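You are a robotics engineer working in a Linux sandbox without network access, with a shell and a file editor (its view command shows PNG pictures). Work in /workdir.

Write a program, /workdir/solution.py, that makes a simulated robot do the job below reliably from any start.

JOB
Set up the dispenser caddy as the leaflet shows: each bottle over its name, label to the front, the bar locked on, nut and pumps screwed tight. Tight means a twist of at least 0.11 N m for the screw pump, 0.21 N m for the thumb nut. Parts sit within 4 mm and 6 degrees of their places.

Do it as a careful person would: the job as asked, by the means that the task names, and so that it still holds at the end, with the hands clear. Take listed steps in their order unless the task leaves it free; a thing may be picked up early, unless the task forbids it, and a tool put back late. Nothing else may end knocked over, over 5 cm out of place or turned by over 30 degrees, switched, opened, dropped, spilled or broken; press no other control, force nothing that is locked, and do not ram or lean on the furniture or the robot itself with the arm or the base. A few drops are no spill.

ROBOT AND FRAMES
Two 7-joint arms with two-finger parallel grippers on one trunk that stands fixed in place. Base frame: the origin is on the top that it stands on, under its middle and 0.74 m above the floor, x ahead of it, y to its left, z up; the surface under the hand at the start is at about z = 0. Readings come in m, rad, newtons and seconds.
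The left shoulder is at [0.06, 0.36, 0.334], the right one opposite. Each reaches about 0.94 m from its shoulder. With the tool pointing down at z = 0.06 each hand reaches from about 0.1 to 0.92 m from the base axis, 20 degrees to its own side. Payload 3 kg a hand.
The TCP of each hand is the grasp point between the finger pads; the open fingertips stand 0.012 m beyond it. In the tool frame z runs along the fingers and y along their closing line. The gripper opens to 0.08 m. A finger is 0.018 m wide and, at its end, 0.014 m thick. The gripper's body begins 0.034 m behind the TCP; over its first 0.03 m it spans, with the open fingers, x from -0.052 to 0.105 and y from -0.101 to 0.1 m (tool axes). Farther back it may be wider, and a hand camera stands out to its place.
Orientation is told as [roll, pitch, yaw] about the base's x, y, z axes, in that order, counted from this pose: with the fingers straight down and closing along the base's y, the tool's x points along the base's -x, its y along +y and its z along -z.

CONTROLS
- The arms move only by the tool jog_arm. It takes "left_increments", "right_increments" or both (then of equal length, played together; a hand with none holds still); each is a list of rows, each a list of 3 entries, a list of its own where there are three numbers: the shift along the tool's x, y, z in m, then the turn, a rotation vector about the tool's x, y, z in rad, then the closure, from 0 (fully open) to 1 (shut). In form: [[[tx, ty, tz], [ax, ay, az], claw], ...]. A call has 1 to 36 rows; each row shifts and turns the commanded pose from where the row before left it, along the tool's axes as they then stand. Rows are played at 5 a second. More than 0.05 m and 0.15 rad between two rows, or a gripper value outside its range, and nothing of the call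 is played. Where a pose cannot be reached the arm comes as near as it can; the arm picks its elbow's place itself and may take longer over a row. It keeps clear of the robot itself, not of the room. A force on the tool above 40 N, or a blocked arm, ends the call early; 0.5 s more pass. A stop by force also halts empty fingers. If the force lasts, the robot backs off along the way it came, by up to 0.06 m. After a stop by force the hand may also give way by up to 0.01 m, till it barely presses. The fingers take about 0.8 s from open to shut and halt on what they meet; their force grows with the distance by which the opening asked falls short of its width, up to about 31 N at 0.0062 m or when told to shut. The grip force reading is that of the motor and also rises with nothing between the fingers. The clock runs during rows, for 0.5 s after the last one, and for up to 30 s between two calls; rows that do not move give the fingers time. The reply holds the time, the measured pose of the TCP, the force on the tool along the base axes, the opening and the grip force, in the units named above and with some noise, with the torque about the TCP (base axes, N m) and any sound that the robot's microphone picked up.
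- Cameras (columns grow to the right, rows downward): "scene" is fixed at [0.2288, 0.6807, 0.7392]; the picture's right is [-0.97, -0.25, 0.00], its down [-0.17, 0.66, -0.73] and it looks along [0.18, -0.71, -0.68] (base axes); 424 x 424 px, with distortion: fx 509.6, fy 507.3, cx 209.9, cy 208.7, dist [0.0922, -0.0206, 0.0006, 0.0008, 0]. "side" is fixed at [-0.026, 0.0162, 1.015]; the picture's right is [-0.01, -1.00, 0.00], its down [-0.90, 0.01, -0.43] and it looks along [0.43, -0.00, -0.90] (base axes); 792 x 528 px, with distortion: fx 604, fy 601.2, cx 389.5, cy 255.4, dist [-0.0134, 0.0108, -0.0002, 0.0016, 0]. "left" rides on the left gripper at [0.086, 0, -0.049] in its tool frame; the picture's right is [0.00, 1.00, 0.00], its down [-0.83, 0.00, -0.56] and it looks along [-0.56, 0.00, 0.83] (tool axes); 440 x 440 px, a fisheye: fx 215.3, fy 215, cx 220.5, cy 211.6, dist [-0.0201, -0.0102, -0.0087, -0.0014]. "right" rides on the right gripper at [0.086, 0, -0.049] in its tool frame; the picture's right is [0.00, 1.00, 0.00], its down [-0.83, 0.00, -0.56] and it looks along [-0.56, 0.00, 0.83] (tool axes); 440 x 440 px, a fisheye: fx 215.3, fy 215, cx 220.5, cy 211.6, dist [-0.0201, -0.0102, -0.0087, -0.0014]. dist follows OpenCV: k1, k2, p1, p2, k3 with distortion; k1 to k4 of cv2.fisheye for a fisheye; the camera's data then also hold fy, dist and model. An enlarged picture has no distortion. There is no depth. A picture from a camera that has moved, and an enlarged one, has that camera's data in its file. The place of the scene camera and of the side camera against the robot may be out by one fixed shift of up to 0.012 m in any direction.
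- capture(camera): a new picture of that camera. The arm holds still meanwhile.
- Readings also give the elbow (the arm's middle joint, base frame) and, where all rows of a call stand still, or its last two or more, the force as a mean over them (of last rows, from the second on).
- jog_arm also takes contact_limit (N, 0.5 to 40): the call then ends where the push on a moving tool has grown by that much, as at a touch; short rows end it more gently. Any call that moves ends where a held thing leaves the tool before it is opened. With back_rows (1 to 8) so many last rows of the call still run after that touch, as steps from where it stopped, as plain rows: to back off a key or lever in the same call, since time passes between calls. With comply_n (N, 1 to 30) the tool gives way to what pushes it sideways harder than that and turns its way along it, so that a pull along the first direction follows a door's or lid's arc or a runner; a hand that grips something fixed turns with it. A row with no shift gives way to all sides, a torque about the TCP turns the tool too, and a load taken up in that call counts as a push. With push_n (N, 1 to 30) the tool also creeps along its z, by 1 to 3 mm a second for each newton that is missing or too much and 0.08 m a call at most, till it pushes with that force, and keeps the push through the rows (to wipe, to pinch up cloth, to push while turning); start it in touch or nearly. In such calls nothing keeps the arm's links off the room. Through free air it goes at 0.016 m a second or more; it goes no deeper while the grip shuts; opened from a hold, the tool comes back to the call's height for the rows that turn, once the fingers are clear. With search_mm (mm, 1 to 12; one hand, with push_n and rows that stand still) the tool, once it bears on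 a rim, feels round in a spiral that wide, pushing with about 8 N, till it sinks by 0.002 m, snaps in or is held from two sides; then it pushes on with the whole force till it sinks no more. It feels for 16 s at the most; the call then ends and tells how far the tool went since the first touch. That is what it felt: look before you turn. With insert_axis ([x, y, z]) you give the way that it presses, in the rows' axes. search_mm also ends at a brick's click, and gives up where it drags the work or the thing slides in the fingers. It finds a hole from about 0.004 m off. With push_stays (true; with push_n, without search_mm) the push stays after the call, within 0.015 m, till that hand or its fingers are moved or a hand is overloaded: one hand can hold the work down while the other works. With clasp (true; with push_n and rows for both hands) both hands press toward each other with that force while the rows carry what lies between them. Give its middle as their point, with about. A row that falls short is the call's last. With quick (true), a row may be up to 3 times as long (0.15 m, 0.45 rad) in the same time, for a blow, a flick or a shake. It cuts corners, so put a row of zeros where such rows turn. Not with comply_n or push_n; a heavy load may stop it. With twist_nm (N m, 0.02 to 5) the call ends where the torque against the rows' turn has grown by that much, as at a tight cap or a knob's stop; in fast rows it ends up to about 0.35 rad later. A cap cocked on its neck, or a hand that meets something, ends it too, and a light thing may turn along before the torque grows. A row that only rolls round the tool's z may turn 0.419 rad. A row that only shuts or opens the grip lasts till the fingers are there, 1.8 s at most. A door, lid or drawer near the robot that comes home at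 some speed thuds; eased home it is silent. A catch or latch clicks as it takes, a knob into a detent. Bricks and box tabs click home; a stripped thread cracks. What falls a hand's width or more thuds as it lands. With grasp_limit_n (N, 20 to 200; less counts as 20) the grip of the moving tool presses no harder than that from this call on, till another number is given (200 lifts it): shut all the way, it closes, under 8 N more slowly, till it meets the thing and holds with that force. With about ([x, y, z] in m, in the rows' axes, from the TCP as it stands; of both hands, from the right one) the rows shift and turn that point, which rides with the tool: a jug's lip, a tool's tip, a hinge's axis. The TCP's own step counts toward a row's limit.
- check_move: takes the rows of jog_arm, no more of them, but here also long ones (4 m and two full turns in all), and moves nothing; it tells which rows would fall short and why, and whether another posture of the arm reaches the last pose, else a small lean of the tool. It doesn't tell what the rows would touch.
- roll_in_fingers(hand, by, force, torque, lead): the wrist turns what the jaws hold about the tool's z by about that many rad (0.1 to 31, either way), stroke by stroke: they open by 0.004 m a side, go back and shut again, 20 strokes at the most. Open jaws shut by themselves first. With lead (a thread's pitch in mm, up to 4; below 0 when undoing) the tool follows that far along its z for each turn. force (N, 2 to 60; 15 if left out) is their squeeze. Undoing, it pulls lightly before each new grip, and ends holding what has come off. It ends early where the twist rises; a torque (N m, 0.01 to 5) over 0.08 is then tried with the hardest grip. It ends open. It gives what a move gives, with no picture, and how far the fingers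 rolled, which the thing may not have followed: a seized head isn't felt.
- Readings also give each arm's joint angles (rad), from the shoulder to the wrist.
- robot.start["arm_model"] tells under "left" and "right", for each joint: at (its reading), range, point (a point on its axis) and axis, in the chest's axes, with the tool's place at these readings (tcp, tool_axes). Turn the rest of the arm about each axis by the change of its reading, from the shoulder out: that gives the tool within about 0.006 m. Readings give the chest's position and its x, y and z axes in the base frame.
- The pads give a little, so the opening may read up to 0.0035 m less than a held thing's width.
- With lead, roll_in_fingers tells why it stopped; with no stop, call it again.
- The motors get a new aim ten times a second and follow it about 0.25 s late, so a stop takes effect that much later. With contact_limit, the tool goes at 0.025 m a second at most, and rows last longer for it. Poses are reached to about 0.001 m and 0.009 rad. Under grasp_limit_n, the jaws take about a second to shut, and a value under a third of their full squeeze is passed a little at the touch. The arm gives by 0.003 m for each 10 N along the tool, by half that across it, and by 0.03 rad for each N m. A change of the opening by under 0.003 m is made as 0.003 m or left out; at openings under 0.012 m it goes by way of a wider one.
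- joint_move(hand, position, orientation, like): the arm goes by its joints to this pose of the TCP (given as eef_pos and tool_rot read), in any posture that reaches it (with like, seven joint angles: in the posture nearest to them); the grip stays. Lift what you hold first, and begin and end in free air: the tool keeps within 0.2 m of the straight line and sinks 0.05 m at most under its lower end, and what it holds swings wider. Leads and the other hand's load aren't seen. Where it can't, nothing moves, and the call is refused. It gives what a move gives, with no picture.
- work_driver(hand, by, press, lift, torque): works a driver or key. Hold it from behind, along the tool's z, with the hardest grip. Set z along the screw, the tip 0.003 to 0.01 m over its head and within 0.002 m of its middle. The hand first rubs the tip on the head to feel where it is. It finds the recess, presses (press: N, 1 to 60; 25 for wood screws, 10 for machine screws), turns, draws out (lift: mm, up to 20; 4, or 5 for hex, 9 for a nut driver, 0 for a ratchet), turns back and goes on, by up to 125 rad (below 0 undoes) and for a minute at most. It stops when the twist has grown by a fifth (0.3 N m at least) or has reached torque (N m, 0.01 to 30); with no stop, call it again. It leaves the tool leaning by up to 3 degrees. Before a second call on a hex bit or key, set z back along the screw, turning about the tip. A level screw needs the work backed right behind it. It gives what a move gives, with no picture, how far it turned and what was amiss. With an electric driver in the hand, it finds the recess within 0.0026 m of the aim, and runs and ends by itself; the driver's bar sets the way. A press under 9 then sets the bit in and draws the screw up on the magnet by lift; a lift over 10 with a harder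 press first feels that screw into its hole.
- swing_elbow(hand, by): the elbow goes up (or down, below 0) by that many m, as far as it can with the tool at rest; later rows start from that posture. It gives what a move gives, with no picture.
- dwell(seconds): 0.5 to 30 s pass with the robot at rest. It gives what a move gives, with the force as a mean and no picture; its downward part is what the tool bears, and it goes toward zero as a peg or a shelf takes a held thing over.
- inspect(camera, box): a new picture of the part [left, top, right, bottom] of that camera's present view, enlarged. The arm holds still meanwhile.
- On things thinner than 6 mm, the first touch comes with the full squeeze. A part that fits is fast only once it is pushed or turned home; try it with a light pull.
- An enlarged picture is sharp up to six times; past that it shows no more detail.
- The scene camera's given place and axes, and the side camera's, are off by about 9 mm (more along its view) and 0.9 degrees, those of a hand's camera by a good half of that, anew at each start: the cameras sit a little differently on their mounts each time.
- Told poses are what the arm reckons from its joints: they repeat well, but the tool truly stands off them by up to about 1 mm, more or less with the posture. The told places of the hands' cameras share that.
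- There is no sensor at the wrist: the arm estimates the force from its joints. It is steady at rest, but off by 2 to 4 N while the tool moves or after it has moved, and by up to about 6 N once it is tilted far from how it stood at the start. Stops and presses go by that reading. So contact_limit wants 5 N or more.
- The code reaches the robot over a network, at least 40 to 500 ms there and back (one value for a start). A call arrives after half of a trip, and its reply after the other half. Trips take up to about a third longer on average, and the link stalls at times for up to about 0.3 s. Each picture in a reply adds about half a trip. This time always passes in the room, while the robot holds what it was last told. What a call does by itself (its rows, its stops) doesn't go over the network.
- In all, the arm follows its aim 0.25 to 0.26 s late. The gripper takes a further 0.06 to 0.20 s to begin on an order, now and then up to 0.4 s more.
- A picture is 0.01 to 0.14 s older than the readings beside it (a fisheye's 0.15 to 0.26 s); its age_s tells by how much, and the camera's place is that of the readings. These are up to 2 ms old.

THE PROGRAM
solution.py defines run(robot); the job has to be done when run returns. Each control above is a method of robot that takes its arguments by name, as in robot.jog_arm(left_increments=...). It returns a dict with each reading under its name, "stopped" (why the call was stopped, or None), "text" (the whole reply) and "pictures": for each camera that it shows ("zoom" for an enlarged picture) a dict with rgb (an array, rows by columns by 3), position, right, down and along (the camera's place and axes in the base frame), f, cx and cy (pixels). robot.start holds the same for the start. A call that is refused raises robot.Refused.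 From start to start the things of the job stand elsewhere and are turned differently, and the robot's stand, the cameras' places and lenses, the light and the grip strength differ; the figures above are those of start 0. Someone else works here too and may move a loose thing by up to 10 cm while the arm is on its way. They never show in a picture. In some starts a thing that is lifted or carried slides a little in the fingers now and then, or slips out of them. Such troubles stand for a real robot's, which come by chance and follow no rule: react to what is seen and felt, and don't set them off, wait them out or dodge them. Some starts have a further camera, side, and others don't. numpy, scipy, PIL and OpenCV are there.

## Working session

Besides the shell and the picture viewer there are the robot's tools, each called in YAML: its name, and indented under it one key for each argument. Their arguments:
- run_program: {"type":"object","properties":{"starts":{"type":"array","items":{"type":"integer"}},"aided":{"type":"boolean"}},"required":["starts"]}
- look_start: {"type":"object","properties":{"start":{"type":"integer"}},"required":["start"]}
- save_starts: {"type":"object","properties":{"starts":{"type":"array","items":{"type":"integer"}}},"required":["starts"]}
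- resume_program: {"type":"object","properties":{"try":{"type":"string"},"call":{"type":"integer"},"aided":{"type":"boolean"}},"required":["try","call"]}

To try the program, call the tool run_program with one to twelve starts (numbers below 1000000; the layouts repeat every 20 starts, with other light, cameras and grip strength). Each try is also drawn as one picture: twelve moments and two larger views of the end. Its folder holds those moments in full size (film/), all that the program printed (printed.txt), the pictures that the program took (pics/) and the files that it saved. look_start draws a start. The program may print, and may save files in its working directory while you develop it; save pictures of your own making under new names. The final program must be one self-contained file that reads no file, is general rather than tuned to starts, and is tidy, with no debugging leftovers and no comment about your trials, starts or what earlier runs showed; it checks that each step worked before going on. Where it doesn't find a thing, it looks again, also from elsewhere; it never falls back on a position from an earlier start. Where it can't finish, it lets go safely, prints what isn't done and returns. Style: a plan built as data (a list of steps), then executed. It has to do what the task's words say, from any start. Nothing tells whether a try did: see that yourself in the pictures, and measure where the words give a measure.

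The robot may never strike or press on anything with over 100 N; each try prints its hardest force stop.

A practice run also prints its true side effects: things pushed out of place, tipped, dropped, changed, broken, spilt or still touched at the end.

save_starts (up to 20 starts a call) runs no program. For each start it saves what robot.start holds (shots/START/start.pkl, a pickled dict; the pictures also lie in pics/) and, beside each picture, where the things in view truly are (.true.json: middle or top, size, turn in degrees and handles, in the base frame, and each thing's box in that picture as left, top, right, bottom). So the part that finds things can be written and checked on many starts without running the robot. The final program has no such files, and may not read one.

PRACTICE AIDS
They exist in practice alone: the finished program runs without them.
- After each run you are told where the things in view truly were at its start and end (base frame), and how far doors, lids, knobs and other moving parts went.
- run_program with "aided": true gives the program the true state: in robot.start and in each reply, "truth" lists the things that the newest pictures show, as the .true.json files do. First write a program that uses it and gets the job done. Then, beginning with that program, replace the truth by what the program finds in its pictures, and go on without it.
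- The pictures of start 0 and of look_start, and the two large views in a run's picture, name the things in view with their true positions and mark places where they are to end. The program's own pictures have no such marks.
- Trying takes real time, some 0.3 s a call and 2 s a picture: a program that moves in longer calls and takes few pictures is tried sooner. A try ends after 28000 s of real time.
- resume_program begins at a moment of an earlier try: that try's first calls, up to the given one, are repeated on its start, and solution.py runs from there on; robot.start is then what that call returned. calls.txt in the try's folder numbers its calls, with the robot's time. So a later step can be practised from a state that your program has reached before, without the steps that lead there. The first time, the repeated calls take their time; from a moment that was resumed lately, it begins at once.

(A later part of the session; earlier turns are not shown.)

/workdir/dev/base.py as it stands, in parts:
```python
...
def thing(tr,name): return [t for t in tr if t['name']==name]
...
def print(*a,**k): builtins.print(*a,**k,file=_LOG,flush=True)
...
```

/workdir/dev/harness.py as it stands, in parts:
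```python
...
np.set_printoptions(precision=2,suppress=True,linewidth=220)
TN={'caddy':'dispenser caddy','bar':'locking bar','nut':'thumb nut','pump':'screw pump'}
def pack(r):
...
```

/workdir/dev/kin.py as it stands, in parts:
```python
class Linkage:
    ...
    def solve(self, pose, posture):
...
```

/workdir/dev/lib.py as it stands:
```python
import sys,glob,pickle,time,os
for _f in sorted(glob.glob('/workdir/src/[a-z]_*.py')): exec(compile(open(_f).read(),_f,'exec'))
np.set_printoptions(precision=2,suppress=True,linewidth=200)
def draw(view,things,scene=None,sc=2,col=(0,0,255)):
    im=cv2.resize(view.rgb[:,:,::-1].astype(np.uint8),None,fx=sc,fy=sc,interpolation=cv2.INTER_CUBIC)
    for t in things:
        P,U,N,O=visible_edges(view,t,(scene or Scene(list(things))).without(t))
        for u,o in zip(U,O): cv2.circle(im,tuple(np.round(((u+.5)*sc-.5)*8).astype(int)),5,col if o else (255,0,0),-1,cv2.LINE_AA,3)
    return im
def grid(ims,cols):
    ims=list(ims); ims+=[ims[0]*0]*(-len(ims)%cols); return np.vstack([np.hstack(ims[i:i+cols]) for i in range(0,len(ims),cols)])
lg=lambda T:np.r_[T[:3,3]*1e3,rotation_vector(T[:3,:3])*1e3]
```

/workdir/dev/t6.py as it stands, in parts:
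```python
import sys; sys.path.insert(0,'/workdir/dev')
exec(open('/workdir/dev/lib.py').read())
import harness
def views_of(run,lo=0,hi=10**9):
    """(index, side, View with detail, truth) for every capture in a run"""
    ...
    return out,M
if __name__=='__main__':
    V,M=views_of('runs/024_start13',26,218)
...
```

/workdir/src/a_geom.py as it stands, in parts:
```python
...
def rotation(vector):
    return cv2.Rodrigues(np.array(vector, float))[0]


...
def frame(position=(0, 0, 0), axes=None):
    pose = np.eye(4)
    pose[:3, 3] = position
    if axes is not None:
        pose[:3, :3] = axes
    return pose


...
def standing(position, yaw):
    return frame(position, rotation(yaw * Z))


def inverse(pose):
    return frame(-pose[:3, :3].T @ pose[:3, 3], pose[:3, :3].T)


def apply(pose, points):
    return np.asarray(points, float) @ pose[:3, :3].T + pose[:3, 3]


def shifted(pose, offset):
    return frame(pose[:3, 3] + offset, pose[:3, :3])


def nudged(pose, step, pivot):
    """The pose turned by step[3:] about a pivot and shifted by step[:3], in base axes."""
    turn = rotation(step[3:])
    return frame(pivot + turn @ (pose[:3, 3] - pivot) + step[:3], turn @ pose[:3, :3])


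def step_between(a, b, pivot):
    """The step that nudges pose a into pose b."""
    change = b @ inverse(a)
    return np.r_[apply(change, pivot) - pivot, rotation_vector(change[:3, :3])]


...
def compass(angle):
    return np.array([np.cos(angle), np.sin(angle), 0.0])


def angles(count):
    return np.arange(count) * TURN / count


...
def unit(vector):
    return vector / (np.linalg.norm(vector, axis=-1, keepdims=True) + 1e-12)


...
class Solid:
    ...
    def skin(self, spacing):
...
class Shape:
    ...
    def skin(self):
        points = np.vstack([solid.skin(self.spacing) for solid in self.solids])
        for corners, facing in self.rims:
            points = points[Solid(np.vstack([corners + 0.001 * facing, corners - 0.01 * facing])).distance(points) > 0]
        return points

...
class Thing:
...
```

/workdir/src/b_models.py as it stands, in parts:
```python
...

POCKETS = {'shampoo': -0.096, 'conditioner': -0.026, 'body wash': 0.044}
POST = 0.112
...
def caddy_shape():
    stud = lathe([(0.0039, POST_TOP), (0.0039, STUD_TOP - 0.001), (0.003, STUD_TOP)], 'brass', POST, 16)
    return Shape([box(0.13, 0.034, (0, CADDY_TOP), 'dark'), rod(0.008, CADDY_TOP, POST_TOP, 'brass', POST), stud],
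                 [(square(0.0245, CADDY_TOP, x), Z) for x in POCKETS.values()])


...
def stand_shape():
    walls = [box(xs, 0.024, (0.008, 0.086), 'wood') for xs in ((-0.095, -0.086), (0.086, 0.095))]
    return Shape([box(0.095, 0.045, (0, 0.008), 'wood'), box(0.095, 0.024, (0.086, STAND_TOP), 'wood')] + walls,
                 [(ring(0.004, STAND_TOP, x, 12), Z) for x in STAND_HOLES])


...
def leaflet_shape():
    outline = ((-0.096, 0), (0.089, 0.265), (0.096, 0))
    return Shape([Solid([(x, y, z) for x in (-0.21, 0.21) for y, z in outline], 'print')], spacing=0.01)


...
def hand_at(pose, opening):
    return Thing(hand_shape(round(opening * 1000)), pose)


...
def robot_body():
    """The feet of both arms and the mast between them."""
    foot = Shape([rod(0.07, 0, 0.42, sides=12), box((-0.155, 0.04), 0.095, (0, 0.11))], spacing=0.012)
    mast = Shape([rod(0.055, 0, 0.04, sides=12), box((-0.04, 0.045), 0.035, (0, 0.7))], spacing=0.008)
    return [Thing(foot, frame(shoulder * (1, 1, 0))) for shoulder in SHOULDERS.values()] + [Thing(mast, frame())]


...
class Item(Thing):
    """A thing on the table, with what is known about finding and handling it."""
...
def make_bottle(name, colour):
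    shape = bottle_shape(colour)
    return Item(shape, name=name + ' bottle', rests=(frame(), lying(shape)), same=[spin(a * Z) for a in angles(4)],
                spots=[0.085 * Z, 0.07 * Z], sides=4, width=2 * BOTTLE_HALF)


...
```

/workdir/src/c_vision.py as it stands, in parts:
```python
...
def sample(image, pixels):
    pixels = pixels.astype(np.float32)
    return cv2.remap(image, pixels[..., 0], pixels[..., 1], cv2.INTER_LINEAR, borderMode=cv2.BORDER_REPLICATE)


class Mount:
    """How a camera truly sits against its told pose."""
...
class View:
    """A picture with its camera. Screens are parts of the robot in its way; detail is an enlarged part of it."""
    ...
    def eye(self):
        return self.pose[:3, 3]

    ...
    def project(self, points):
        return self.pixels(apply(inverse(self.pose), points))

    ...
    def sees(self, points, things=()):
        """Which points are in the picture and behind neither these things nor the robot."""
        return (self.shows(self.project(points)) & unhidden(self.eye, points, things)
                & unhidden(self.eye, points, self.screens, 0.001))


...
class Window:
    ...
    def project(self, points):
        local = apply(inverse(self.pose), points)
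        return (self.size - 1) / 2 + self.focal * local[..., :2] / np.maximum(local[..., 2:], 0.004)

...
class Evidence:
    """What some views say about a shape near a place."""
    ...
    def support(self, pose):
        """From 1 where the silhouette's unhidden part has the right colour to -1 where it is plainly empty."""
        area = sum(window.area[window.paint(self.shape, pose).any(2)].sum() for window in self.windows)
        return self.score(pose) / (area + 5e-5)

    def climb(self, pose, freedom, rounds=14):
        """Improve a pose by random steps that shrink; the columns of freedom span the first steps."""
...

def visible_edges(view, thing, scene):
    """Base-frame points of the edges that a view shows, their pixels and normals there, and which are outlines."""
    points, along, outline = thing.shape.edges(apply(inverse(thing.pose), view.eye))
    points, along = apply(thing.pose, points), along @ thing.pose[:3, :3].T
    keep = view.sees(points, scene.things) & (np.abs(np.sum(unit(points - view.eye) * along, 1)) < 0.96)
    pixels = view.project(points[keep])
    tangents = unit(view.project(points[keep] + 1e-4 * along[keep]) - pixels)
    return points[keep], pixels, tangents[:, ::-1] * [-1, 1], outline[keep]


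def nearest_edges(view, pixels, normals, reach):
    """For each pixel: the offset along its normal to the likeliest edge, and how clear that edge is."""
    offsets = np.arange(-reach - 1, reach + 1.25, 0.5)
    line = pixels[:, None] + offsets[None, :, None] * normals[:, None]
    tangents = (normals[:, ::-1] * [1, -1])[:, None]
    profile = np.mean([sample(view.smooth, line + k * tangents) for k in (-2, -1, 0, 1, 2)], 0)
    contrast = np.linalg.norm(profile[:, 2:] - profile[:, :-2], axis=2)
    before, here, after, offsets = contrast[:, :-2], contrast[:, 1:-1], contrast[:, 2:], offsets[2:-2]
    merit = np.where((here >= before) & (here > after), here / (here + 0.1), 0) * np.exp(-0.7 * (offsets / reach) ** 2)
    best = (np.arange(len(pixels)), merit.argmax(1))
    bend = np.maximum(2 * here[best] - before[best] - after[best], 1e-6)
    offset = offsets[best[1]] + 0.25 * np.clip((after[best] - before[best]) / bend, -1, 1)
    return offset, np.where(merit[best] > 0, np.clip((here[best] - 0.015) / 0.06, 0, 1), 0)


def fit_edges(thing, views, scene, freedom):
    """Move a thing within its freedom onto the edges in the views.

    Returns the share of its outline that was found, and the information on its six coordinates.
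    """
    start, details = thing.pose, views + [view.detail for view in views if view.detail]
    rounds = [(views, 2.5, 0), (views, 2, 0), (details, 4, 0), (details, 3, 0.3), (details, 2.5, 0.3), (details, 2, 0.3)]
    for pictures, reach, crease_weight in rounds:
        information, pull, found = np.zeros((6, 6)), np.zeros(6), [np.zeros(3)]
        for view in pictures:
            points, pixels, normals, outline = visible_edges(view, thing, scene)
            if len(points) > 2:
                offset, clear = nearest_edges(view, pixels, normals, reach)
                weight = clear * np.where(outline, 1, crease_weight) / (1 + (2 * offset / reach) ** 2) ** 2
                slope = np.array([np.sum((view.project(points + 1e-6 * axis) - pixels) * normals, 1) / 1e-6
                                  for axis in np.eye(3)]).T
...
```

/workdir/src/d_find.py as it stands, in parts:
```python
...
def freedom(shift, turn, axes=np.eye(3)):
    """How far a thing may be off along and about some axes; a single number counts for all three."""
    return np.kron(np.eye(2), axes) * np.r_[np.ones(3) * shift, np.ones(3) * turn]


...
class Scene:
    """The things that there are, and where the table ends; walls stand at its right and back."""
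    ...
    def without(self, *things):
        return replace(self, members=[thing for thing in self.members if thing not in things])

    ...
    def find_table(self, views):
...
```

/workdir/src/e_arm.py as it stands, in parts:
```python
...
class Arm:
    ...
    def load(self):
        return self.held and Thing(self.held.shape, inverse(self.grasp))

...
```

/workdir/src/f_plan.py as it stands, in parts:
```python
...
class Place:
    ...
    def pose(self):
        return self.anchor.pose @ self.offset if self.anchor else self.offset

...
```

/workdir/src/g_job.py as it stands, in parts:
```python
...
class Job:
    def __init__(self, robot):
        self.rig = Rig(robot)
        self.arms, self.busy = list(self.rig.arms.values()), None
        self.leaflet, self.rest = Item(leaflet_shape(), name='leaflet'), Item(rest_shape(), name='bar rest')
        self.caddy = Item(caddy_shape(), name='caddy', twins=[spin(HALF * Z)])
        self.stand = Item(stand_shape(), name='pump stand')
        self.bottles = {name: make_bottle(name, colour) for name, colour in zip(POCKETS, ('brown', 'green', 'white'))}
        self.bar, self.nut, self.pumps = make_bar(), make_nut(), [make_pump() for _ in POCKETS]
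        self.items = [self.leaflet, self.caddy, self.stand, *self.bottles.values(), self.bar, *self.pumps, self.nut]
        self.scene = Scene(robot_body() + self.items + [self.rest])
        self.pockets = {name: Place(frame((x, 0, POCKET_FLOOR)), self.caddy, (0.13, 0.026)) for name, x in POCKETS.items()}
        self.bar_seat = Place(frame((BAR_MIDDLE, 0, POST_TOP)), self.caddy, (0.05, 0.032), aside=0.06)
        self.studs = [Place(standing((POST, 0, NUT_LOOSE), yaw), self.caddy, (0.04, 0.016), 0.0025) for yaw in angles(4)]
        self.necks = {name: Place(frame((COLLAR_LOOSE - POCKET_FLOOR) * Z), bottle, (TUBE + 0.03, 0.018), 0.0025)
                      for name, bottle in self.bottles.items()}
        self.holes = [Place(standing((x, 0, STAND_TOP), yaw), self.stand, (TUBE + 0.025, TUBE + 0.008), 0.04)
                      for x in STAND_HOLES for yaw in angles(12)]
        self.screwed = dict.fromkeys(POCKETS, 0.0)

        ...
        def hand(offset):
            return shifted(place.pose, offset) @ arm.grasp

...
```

```bash
cd /workdir
cat > dev/bench.py <<'E'
import sys,re; sys.path.insert(0,'/workdir/dev')
import t6
from t6 import *
MAKE={'dispenser caddy':lambda:Item(caddy_shape(),name='caddy'),'pump stand':lambda:Item(stand_shape(),name='stand'),'leaflet':lambda:Item(leaflet_shape(),name='leaflet'),
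 'shampoo bottle':lambda:make_bottle('shampoo','brown'),'conditioner bottle':lambda:make_bottle('conditioner','green'),'body wash bottle':lambda:make_bottle('body wash','white'),'locking bar':make_bar,'thumb nut':make_nut,'screw pump':make_pump}
PROTO={k:f() for k,f in MAKE.items()}
def true_items(truth):
    out=[]
    for t in truth or []:
        if t['name'] in PROTO and t['tilt']<3:
            it=replace(PROTO[t['name']]); P=standing(0*Z,np.radians(t['yaw'])); it.pose=shifted(P,np.array(t['centre'])-apply(P,it.shape.middle))
            if abs(it.pose[2,3])<.0011: it.pose[2,3]=0
            out.append(it)
    return out
def mounts(run,M):
    L=[l for l in open(run+'/log.txt') if '] calibrate' in l][-2:]
    for side,l in zip(('right','left'),L):
        a,b=[np.array(x.split(),float)*1e-3 for x in re.findall(r'\[([^\[\]]*)\]',l)[1:3]]; M[side].error=frame(a,rotation(b))
    return int(L[-1][1:5])
if __name__=='__main__':
    run=sys.argv[1]; V,M=views_of(run); n0=mounts(run,M); rng=np.random.default_rng(0); out=[]; body=robot_body()
    for v in V:
        if not v.detail or v.i<n0: continue
        items=true_items(v.truth); sc=Scene(body+items,.7,-.6,.72)
        for it in items:
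            if it.name=='leaflet' or v.detail.sees(apply(it.pose,it.shape.skin[::7]),sc.without(it).things).mean()<.15 or np.linalg.norm(it.middle-v.eye)>.35: continue
            others=sc.without(it)
            for rep in range(2):
                p0=nudged(it.pose,np.r_[rng.normal(size=2)*.0018,0,0,0,rng.normal()*.004/it.shape.radius/2],it.middle)
                ev=Evidence(it.shape,it.middle,[v],others); c=[]
                starts=[p0,ev.climb(p0,RESTING)[1]]+[shifted(p0,.003*compass(a)) for a in angles(4)]
                for s in starts:
                    th=Thing(it.shape,s); o,inf=fit_edges(th,[v],others,RESTING); q=[]
                    for w in (v,v.detail):
                        P,U,N,O=visible_edges(w,th,others)
                        q.append((np.c_[nearest_edges(w,U,N,2)][O] if len(P)>2 else np.zeros((0,2))))
                    c.append(dict(err=step_between(it.pose,th.pose,it.middle),d=step_between(p0,th.pose,it.middle),o=o,sup=ev.support(th.pose),q=q,inf=inf))
                out.append(dict(i=v.i,side=v.side,name=it.name,r=it.shape.radius,c=c,held=np.linalg.norm(it.middle-v.hand[:3,3])<.06))
    pickle.dump(out,open('/tmp/bench_%s.pkl'%os.path.basename(run),'wb')); print(len(out))
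E
time OMP_NUM_THREADS=1 python3 dev/bench.py runs/024_start13
cat > dev/bench2.py <<'E'
import pickle,glob,numpy as np
D=[d for f in glob.glob('/tmp/bench_*.pkl') for d in pickle.load(open(f,'rb'))]
B={'left':np.array([.001,.0012]),'right':np.array([-.0008,0])}
def sharp(c,s,w=(1,1)):
    n=sum(wi*len(q) for wi,q in zip(w,c['q']))+3
    return sum(wi*(q[:,1]*np.exp(-.5*(q[:,0]/s)**2)).sum() for wi,q in zip(w,c['q']))/n
dist=lambda c:np.linalg.norm(c['d'][:2])*1e3
R={'first':lambda cs:cs[0],'old':lambda cs:max(cs[:2],key=lambda c:c['sup']+2*c['o']),'o2':lambda cs:max(cs[:2],key=lambda c:c['o']),
'o6':lambda cs:max(cs,key=lambda c:c['o']),
's2':lambda cs:max(cs[:2],key=lambda c:sharp(c,.7)),'s6':lambda cs:max(cs,key=lambda c:sharp(c,.7)),
's2p':lambda cs:max(cs[:2],key=lambda c:sharp(c,.7)-.01*dist(c)),'s6p':lambda cs:max(cs,key=lambda c:sharp(c,.7)-.01*dist(c)),
's6pp':lambda cs:max(cs,key=lambda c:sharp(c,.7)-.003*dist(c)**2),'s5p':lambda cs:max(cs[:1]+cs[2:],key=lambda c:sharp(c,.7)-.01*dist(c)),
's6p5':lambda cs:max(cs,key=lambda c:sharp(c,.5)-.01*dist(c)),'s6pd':lambda cs:max(cs,key=lambda c:sharp(c,.8,(.3,1))-.01*dist(c)),
's6ps':lambda cs:max(cs,key=lambda c:sharp(c,.7)-.01*dist(c)+.2*c['sup']),
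'best':lambda cs:min(cs,key=lambda c:np.linalg.norm(c['err'][:2]))}
names=sorted({d['name'] for d in D}); print([(n,sum(d['name']==n for d in D)) for n in names])
for k,f in R.items():
    s=f'{k:6}'
    for n in names:
        e=np.array([np.linalg.norm(f(d['c'])['err'][:2]-B[d['side']])*1e3 for d in D if d['name']==n]); s+=f' | {np.median(e):.1f} {(e>2).mean():.2f} {e.max():4.1f}'
    print(s)
E
python3 dev/bench2.py
```

```text
94
[('bar', 4), ('body wash bottle', 10), ('caddy', 20), ('conditioner bottle', 14), ('shampoo bottle', 46)]
first  | 4.4 0.50  8.2 | 1.6 0.30  6.2 | 1.2 0.10  6.5 | 1.2 0.00  1.7 | 1.9 0.43  7.2
old    | 1.6 0.25  2.2 | 0.9 0.20  6.2 | 1.2 0.15  8.3 | 1.3 0.07  2.0 | 0.9 0.15  7.9
o2     | 1.6 0.25  2.2 | 0.9 0.20  6.2 | 1.2 0.15  8.3 | 1.3 0.07  2.0 | 0.9 0.15  7.9
o6     | 1.6 0.25  2.2 | 0.5 0.10  2.3 | 1.1 0.10  2.1 | 1.1 0.07  2.0 | 0.8 0.07  2.9
s2     | 1.2 0.00  2.0 | 0.9 0.20  6.2 | 1.2 0.15  8.3 | 1.3 0.14  2.1 | 0.9 0.15  7.9
s6     | 1.2 0.00  2.0 | 0.6 0.10  2.3 | 1.2 0.10  2.7 | 1.1 0.14  2.1 | 0.8 0.07  2.9
s2p    | 1.2 0.00  2.0 | 0.9 0.10  6.2 | 1.2 0.10  8.3 | 1.3 0.14  2.1 | 1.0 0.15  7.9
s6p    | 1.2 0.00  1.2 | 0.6 0.10  2.3 | 1.2 0.10  2.7 | 1.3 0.14  2.1 | 0.8 0.09  2.9
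s6pp   | 1.2 0.00  1.2 | 0.6 0.10  2.3 | 1.2 0.10  2.7 | 1.1 0.14  2.1 | 0.8 0.09  2.9
s5p    | 1.2 0.00  1.2 | 0.6 0.10  2.3 | 1.2 0.10  2.7 | 1.1 0.07  2.6 | 1.1 0.17  4.7
s6p5   | 1.1 0.00  1.2 | 0.5 0.10  2.3 | 1.2 0.10  2.7 | 1.3 0.14  2.1 | 0.8 0.11  2.9
s6pd   | 1.2 0.00  1.2 | 0.7 0.10  2.3 | 1.2 0.10  2.7 | 1.1 0.14  2.6 | 0.8 0.07  2.9
s6ps   | 1.2 0.00  1.2 | 0.6 0.10  2.3 | 1.2 0.10  2.7 | 1.3 0.14  2.1 | 0.8 0.07  2.9
best   | 1.0 0.00  1.1 | 0.8 0.00  1.7 | 1.4 0.05  2.3 | 1.0 0.07  2.6 | 1.2 0.20  3.1
real	0m38.362s
user	0m36.633s
sys	0m1.028s
```

```bash
cd /workdir && python3 - <<'E'
s=open('src/c_vision.py').read()
i=s.index('def visible_edges')
s=s[:i]+'''def visible_edges(view, thing, scene):
    """The edges that a view shows: pixels, normals, which are outlines, and how a step of the thing moves them."""
    points, along, outline = thing.shape.edges(apply(inverse(thing.pose), view.eye))
    points, along = apply(thing.pose, points), along @ thing.pose[:3, :3].T
    keep = view.sees(points, scene.things) & (np.abs(np.sum(unit(points - view.eye) * along, 1)) < 0.96)
    points, pixels = points[keep], view.project(points[keep])
    normals = unit(view.project(points + 1e-4 * along[keep]) - pixels)[:, ::-1] * [-1, 1]
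    slope = np.array([np.sum((view.project(points + 1e-6 * axis) - pixels) * normals, 1) for axis in np.eye(3)]).T / 1e-6
    return pixels, normals, outline[keep], np.c_[slope, np.cross(points - thing.middle, slope)]


def edges_across(view, pixels, normals, reach):
    """For each half pixel along the normals: its offset, and the contrast where there is an edge."""
    offsets = np.arange(-reach - 1, reach + 1.25, 0.5)
    line = pixels[:, None] + offsets[None, :, None] * normals[:, None]
    tangents = (normals[:, ::-1] * [1, -1])[:, None]
    profile = np.mean([sample(view.smooth, line + k * tangents) for k in (-2, -1, 0, 1, 2)], 0)
    contrast = np.linalg.norm(profile[:, 2:] - profile[:, :-2], axis=2)
    before, here, after = contrast[:, :-2], contrast[:, 1:-1], contrast[:, 2:]
    exact = offsets[2:-2] + 0.25 * np.clip((after - before) / np.maximum(2 * here - before - after, 1e-6), -1, 1)
    return exact, np.where((here >= before) & (here > after), here, 0)


def clarity(contrast):
    return np.clip((contrast - 0.015) / 0.06, 0, 1)


def scan_edges(thing, views, scene, freedom):
    """Move a thing within its freedom to where the most of its outline lies near edges."""
    scans, reach = [], 40
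    for view in views:
        pixels, normals, outline, jacobian = visible_edges(view, thing, scene)
        chosen = np.flatnonzero(outline)[::1 + outline.sum() // 150]
        if len(chosen) > 2:
            edges = clarity(edges_across(view, pixels[chosen], normals[chosen], reach)[1])
            scans.append((edges.astype(np.float32), jacobian[chosen] @ freedom))
    random, best = np.random.default_rng(0), np.zeros((1, 6))
    for scale in (0.7, 0.4, 0.25, 0.15, 0.08) if scans else ():
        trials = np.vstack([best, best[random.integers(len(best), size=500)] + scale * random.normal(size=(500, 6))])
        trials, hits = trials * freedom.any(0), []
        for edges, jacobian in scans:
            spread = 1.2 + 0.5 * scale * np.median(np.linalg.norm(jacobian, axis=1))
            nearness = np.exp(-0.5 * (np.arange(-int(3 * spread), int(3 * spread) + 1) / spread) ** 2)
            near = np.minimum(cv2.filter2D(edges, -1, nearness[None], borderType=cv2.BORDER_CONSTANT), 1)
            near[:, [0, -1]] = 0
            columns = np.clip(2 * (trials @ jacobian.T + reach) + 0.5, 0, 4 * reach).astype(int)
            hits.append(near[np.arange(len(near)), columns])
        best = trials[np.argsort(0.03 * np.sum(trials ** 2, 1) - np.hstack(hits).mean(1))[:30]]
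    thing.pose = nudged(thing.pose, freedom @ best[0], thing.middle)


def fit_edges(thing, views, scene, freedom):
    """Move a thing within its freedom onto the edges in the views.

    Returns the share of its outline that was found, and the information on its six coordinates.
    """
    start, views = thing.pose, views + [view.detail for view in views if view.detail]
    scan_edges(thing, views, scene, freedom)
    for reach, crease_weight in ((3, 0), (2.5, 0.3), (2, 0.3), (2, 0.3)):
        information, pull, found = np.zeros((6, 6)), np.zeros(6), [np.zeros(3)]
        for view in views:
            pixels, normals, outline, jacobian = visible_edges(view, thing, scene)
            if len(pixels) > 2:
                offsets, contrast = edges_across(view, pixels, normals, reach)
                merit = contrast / (contrast + 0.1) * np.exp(-0.7 * (offsets / reach) ** 2)
                likeliest = np.arange(len(pixels)), merit.argmax(1)
                offset, clear = offsets[likeliest], clarity(contrast[likeliest])
                weight = clear * np.where(outline, 1, crease_weight) / (1 + (2 * offset / reach) ** 2) ** 2
                information += jacobian.T @ (jacobian * weight[:, None])
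                pull += jacobian.T @ (weight * offset)
                found.append((clear * np.exp(-0.5 * (offset / 1.2) ** 2))[outline])
        drift = np.linalg.pinv(freedom) @ step_between(start, thing.pose, apply(start, thing.shape.middle))
        step = freedom @ np.linalg.solve(freedom.T @ information @ freedom + np.eye(6), freedom.T @ pull - drift)
        thing.pose = nudged(thing.pose, step, thing.middle)
    return np.concatenate(found).mean(), information


'''
open('src/c_vision.py','w').write(s)
s=open('dev/lib.py').read().replace("P,U,N,O=visible","U,N,O,J=visible"); open('dev/lib.py','w').write(s)
s=open('dev/bench.py').read()
s=s.replace("+[shifted(p0,.003*compass(a)) for a in angles(4)]","")
a=s.index("; q=[]"); b=s.index("                    c.append")
s=s[:a]+"\n"+s[b:]; s=s.replace("q=q,","")
open('dev/bench.py','w').write(s)
s=open('dev/bench2.py').read()
a=s.index("R={"); b=s.index("names=")
s=s[:a]+"""R={'first':lambda cs:cs[0],'second':lambda cs:cs[1],'old':lambda cs:max(cs,key=lambda c:c['sup']+2*c['o']),'o':lambda cs:max(cs,key=lambda c:c['o']),'op':lambda cs:max(cs,key=lambda c:c['o']-.01*dist(c)),
'best':lambda cs:min(cs,key=lambda c:np.linalg.norm(c['err'][:2]))}
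"""+s[b:]+"""for n in names: print(n,np.percentile([R['op'](d['c'])['o'] for d in D if d['name']==n],[0,5,25,50,75]).round(2))
print([(d['i'],d['name'],(R['op'](d['c'])['err']*1e3).round(1).tolist()) for d in D if np.linalg.norm(R['op'](d['c'])['err'][:2]-B[d['side']])>.0025][:12])
"""
open('dev/bench2.py','w').write(s)
E
time OMP_NUM_THREADS=1 python3 dev/bench.py runs/024_start13; python3 dev/bench2.py
```

```text
94
[('bar', 4), ('body wash bottle', 10), ('caddy', 20), ('conditioner bottle', 14), ('shampoo bottle', 46)]
first  | 1.0 0.00  1.2 | 0.6 0.10  2.5 | 1.2 0.00  1.9 | 1.2 0.07  2.4 | 0.9 0.07  2.3
second | 1.5 0.25  2.0 | 0.5 0.20 76.3 | 1.5 0.25 14.5 | 1.5 0.29  2.5 | 0.9 0.20 14.4
old    | 1.1 0.00  1.8 | 0.6 0.10  2.5 | 1.2 0.00  1.9 | 1.2 0.14  2.2 | 0.9 0.09  2.4
o      | 1.1 0.00  1.8 | 0.6 0.10  2.5 | 1.2 0.00  1.9 | 1.2 0.07  2.2 | 0.9 0.07  2.2
op     | 1.0 0.00  1.2 | 0.6 0.10  2.5 | 1.2 0.00  1.9 | 1.2 0.07  2.2 | 0.9 0.07  2.2
best   | 1.0 0.00  1.2 | 0.6 0.10  2.5 | 1.2 0.00  1.9 | 1.2 0.07  2.2 | 0.9 0.04  2.2
bar [0.78 0.78 0.79 0.82 0.86]
body wash bottle [0.48 0.49 0.6  0.61 0.67]
caddy [0.6  0.6  0.67 0.82 0.85]
conditioner bottle [0.64 0.64 0.68 0.75 0.8 ]
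shampoo bottle [0.55 0.65 0.7  0.72 0.76]
[(464, 'body wash bottle', [-0.0, 2.4, 0.0, 0.0, 0.0, 73.6])]
real	0m19.518s
user	0m18.754s
sys	0m0.736s
```

```bash
cd /workdir && cat dump.py | head -30; python3 dump.py | cut -c1-330 | head -24; cat dev/t1.py
```

```text
import json,glob,pickle,sys
for s in range(20):
    d={}
    for f in glob.glob(f'shots/{s}/pics/*.true.json'):
        for t in json.load(open(f))['things']:
            d[(t['name'],tuple(t['centre']))]=t
    st=pickle.load(open(f'shots/{s}/start.pkl','rb'))
    print('start',s, st['left_eef_pos'],st['right_eef_pos'], st['chest position'] if 'chest position' in st else '', st['pictures']['scene']['position'],st['pictures']['side']['position'])
    for k in sorted(d):
        t=d[k]; print('   ',t['name'],t['centre'],t['size'],t['yaw'],t['tilt'],t['foot_top_z'], {a:b for a,b in t.items() if a not in('name','centre','size','yaw','tilt','foot_top_z','box')} or '')
start 0 [0.5319, 0.2656, 0.3044] [0.6525, -0.1889, 0.3414] [-0.0, -0.0, 0.3341] [0.2288 0.6807 0.7392] [-0.026   0.0162  1.015 ]
    bar rest [0.303, 0.081, 0.006] [0.149, 0.052, 0.012] -88.0 0 [0.0, 0.012] 
    body wash bottle [0.419, 0.258, 0.056] [0.046, 0.046, 0.112] -114.0 0 [0.0, 0.112] 
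    conditioner bottle [0.237, 0.285, 0.056] [0.046, 0.046, 0.112] -98.0 0 [0.0, 0.112] 
    dispenser caddy [0.432, 0.071, 0.059] [0.26, 0.068, 0.118] -83.0 0 [0.0, 0.118] 
    leaflet [0.617, 0.033, 0.133] [0.42, 0.193, 0.265] -91.0 0 [0.0, 0.265] 
    locking bar [0.302, 0.086, 0.015] [0.246, 0.038, 0.006] -88.0 0 [0.012, 0.018] 
    pump stand [0.437, -0.245, 0.047] [0.19, 0.09, 0.094] -84.0 0 [0.0, 0.094] 
    screw pump [0.405, -0.15, 0.021] [0.03, 0.048, 0.119] 19.0 90 [-0.002, 0.045] 
    screw pump [0.428, -0.246, 0.076] [0.03, 0.048, 0.119] -84.0 0 [0.016, 0.135] 
    screw pump [0.457, -0.35, 0.011] [0.03, 0.048, 0.119] 69.0 90 [-0.012, 0.035] 
    shampoo bottle [0.422, 0.335, 0.056] [0.046, 0.046, 0.112] 16.0 0 [0.0, 0.112] 
    thumb nut [0.253, -0.116, 0.011] [0.03, 0.03, 0.021] -94.0 0 [0.0, 0.021] 
start 1 [0.5398, 0.2306, 0.3358] [0.5686, -0.2152, 0.3339] [0.0001, 0.0001, 0.3339] [-0.0884  0.0092  0.8693] [0.2541 0.916  0.444 ]
    body wash bottle [0.372, 0.269, 0.056] [0.046, 0.046, 0.112] -107.0 0 [0.0, 0.112] 
    conditioner bottle [0.205, 0.284, 0.056] [0.046, 0.046, 0.112] -25.0 0 [0.0, 0.112] 
    dispenser caddy [0.357, 0.076, 0.059] [0.26, 0.068, 0.118] -84.0 0 [0.0, 0.118] 
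    leaflet [0.612, 0.164, 0.133] [0.42, 0.193, 0.265] -82.0 0 [0.0, 0.265] 
    locking bar [0.26, 0.023, 0.015] [0.246, 0.038, 0.006] -96.0 0 [0.012, 0.018] 
    pump stand [0.415, -0.212, 0.047] [0.19, 0.09, 0.094] -114.0 0 [0.0, 0.094] 
    screw pump [0.368, -0.369, 0.011] [0.03, 0.048, 0.119] -81.0 90 [-0.012, 0.035] 
    screw pump [0.407, -0.208, 0.076] [0.03, 0.048, 0.119] -114.0 0 [0.016, 0.135] 
    screw pump [0.434, -0.148, 0.076] [0.03, 0.048, 0.119] -122.0 0 [0.016, 0.135] 
    shampoo bottle [0.23, 0.439, 0.056] [0.046, 0.046, 0.112] 95.0 0 [0.0, 0.112] 
from lib import *
MT=pickle.load(open('mounts.pkl','rb'))
for s in map(int,sys.argv[1:]):
    L=pickle.load(open(glob.glob(f'/workdir/runs/00[68]_start{s}/log.pkl')[0],'rb')); M={h:Mount() for h in('left','right')}
    views=[View(i['pic'],M[i['hand']],[hand_at(frame(*i['pose']),i['width'])]) for i in L['items'] if i['tag']=='survey']
    K=[('leaflet',Item(leaflet_shape())),('dispenser caddy',Item(caddy_shape(),twins=[spin(HALF*Z)])),('pump stand',Item(stand_shape()))]+[(n+' bottle',make_bottle(n,c)) for n,c in (('shampoo','brown'),('conditioner','green'),('body wash','white'))]+[('locking bar',make_bar())]+[('screw pump',make_pump()) for i in range(3)]+[('thumb nut',make_nut())]
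    sc=Scene(robot_body()+[k[1] for k in K]); sc.find_table(views); print('start',s,'walls',round(sc.left,3),round(sc.right,3),round(sc.back,3))
    for name,t in K:
        if name=='pump stand':
            for h in M: M[h].error=MT[s][h]
        t0=time.time(); G=[]
        if 'screw' in name: G=[K[2][1].pose@standing((x,0,STAND_TOP),a) for x in STAND_HOLES for a in angles(8)]
        f=locate(t,G,views,sc.without(t)); t.pose=f.pose
        if f.pose is None: print(name,'none'); continue
        if name=='leaflet': sc.find_table(views); print('   ',sc.back)
        tt=min([x for x in L['start']['truth'] if x['name']==name],key=lambda x:np.linalg.norm(x['centre']-t.middle),default=None)
        print(f'  {name:18s} {f.score*1e4:6.1f} {f.support:.2f} {f.outline:.2f}',(t.middle-tt['centre'])*1e3 if tt else '', round(np.degrees(wrap(heading(t.pose[:3,0])-np.radians(tt['yaw']))),1) if tt else '',np.degrees(tilt_of(t.pose)).round(),f'{time.time()-t0:.1f}', t.pose[2] if 'screw' in name else '')
    cv2.imwrite(f'/workdir/v/s{s}.png',grid([draw(v,sc.things,sc) for v in views[:2]],2))
```

```bash
cd /workdir && cat > dev/t8.py <<'E'
from lib import *
import json
def layout(s):
    d={}
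    for f in glob.glob(f'/workdir/shots/{s}/pics/*.true.json'):
        for t in json.load(open(f))['things']: d[(t['name'],tuple(t['centre']))]=t
    return list(d.values())
if __name__=='__main__':
  for s in range(20):
    T=layout(s); l=[t for t in T if t['name']=='leaflet'][0]
    far=apply(standing(np.r_[l['centre'][:2],0],np.radians(l['yaw'])),leaflet_shape().corners)[:,0].max()
    msg=f"{s} leaflet {l['centre'][:2]} {l['yaw']} far {far:.3f} other x {max(t['centre'][0] for t in T if t is not l)} ymin {min(t['centre'][1] for t in T)}"
    f=glob.glob(f'/workdir/runs/00[68]_start{s}/log.pkl')
    if f:
        L=pickle.load(open(f[0],'rb')); M={h:Mount() for h in('left','right')}
        views=[View(i['pic'],M[i['hand']],[hand_at(frame(*i['pose']),i['width'])]) for i in L['items'] if i['tag']=='survey']
        sc=Scene(robot_body()+[Thing(leaflet_shape(),standing(np.r_[l['centre'][:2],0],np.radians(l['yaw'])))]); sc.find_table(views)
        xs,ys=np.arange(.55,.95,.004),np.arange(sc.right+.03,sc.left-.03,.01); G=np.stack(np.meshgrid(xs,ys,0,indexing='ij'),-1)[:,:,0]; E=[]
        for v in views:
            seen=v.sees(G.reshape(-1,3),sc.things).reshape(G.shape[:2]); im=sample(v.smooth,v.project(G))
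            E.append(np.where(seen[2:]&seen[:-2],np.linalg.norm(im[2:]-im[:-2],axis=2),np.nan))
        E=np.hstack(E); m=np.nan_to_num(np.nanmedian(E,1)); pk=[i for i in range(1,len(m)-1) if m[i]>=m[i-1] and m[i]>m[i+1] and m[i]>.03]
        msg+=f" right {sc.right:.3f} peaks {[(round(float(xs[i+1]),3),round(float(m[i]),2)) for i in pk]}"
    print(msg)
E
cd dev && OMP_NUM_THREADS=1 python3 t8.py 2>/dev/null
```

```text
0 leaflet [0.617, 0.033] -91.0 far 0.717 other x 0.457 ymin -0.35 right -0.602 peaks [(0.762, 0.34), (0.782, 0.24), (0.818, 0.05)]
1 leaflet [0.612, 0.164] -82.0 far 0.736 other x 0.434 ymin -0.369
2 leaflet [0.643, 0.074] -89.0 far 0.743 other x 0.432 ymin -0.402 right -0.602 peaks [(0.762, 0.26), (0.782, 0.11), (0.794, 0.18), (0.814, 0.35), (0.826, 0.07)]
3 leaflet [0.617, 0.202] -83.0 far 0.738 other x 0.446 ymin -0.342
4 leaflet [0.515, 0.129] -88.0 far 0.618 other x 0.41 ymin -0.356 right -0.558 peaks [(0.718, 0.41), (0.746, 0.2)]
5 leaflet [0.637, 0.085] -93.0 far 0.744 other x 0.487 ymin -0.359
6 leaflet [0.595, 0.059] -93.0 far 0.702 other x 0.377 ymin -0.451
7 leaflet [0.529, -0.035] -94.0 far 0.639 other x 0.34 ymin -0.51 right -0.718 peaks [(0.662, 0.1), (0.686, 0.31), (0.718, 0.07)]
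8 leaflet [0.599, 0.126] -98.0 far 0.723 other x 0.506 ymin -0.438 right -0.682 peaks [(0.766, 0.06), (0.774, 0.06), (0.79, 0.26), (0.822, 0.17)]
9 leaflet [0.601, 0.023] -92.0 far 0.704 other x 0.402 ymin -0.386
10 leaflet [0.587, 0.228] -87.0 far 0.694 other x 0.408 ymin -0.264 right -0.502 peaks [(0.722, 0.47), (0.746, 0.21)]
11 leaflet [0.583, 0.031] -84.0 far 0.700 other x 0.38 ymin -0.366
12 leaflet [0.625, -0.007] -93.0 far 0.732 other x 0.432 ymin -0.33
13 leaflet [0.619, 0.115] -88.0 far 0.722 other x 0.501 ymin -0.319
14 leaflet [0.627, 0.096] -85.0 far 0.741 other x 0.461 ymin -0.376 right -0.594 peaks [(0.754, 0.38), (0.79, 0.53)]
15 leaflet [0.652, 0.092] -91.0 far 0.752 other x 0.487 ymin -0.397 right -0.606 peaks [(0.738, 0.03), (0.762, 0.29), (0.786, 0.18), (0.826, 0.28)]
16 leaflet [0.597, 0.093] -86.0 far 0.707 other x 0.472 ymin -0.403 right -0.610 peaks [(0.766, 0.44), (0.794, 0.2), (0.818, 0.33)]
17 leaflet [0.634, 0.07] -84.0 far 0.751 other x 0.395 ymin -0.34 right -0.566 peaks [(0.782, 0.26), (0.81, 0.16)]
18 leaflet [0.622, 0.185] -86.0 far 0.732 other x 0.464 ymin -0.329
19 leaflet [0.572, 0.0] -90.0 far 0.668 other x 0.393 ymin -0.416 right -0.642 peaks [(0.718, 0.21), (0.734, 0.17), (0.81, 0.07), (0.818, 0.08)]
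```

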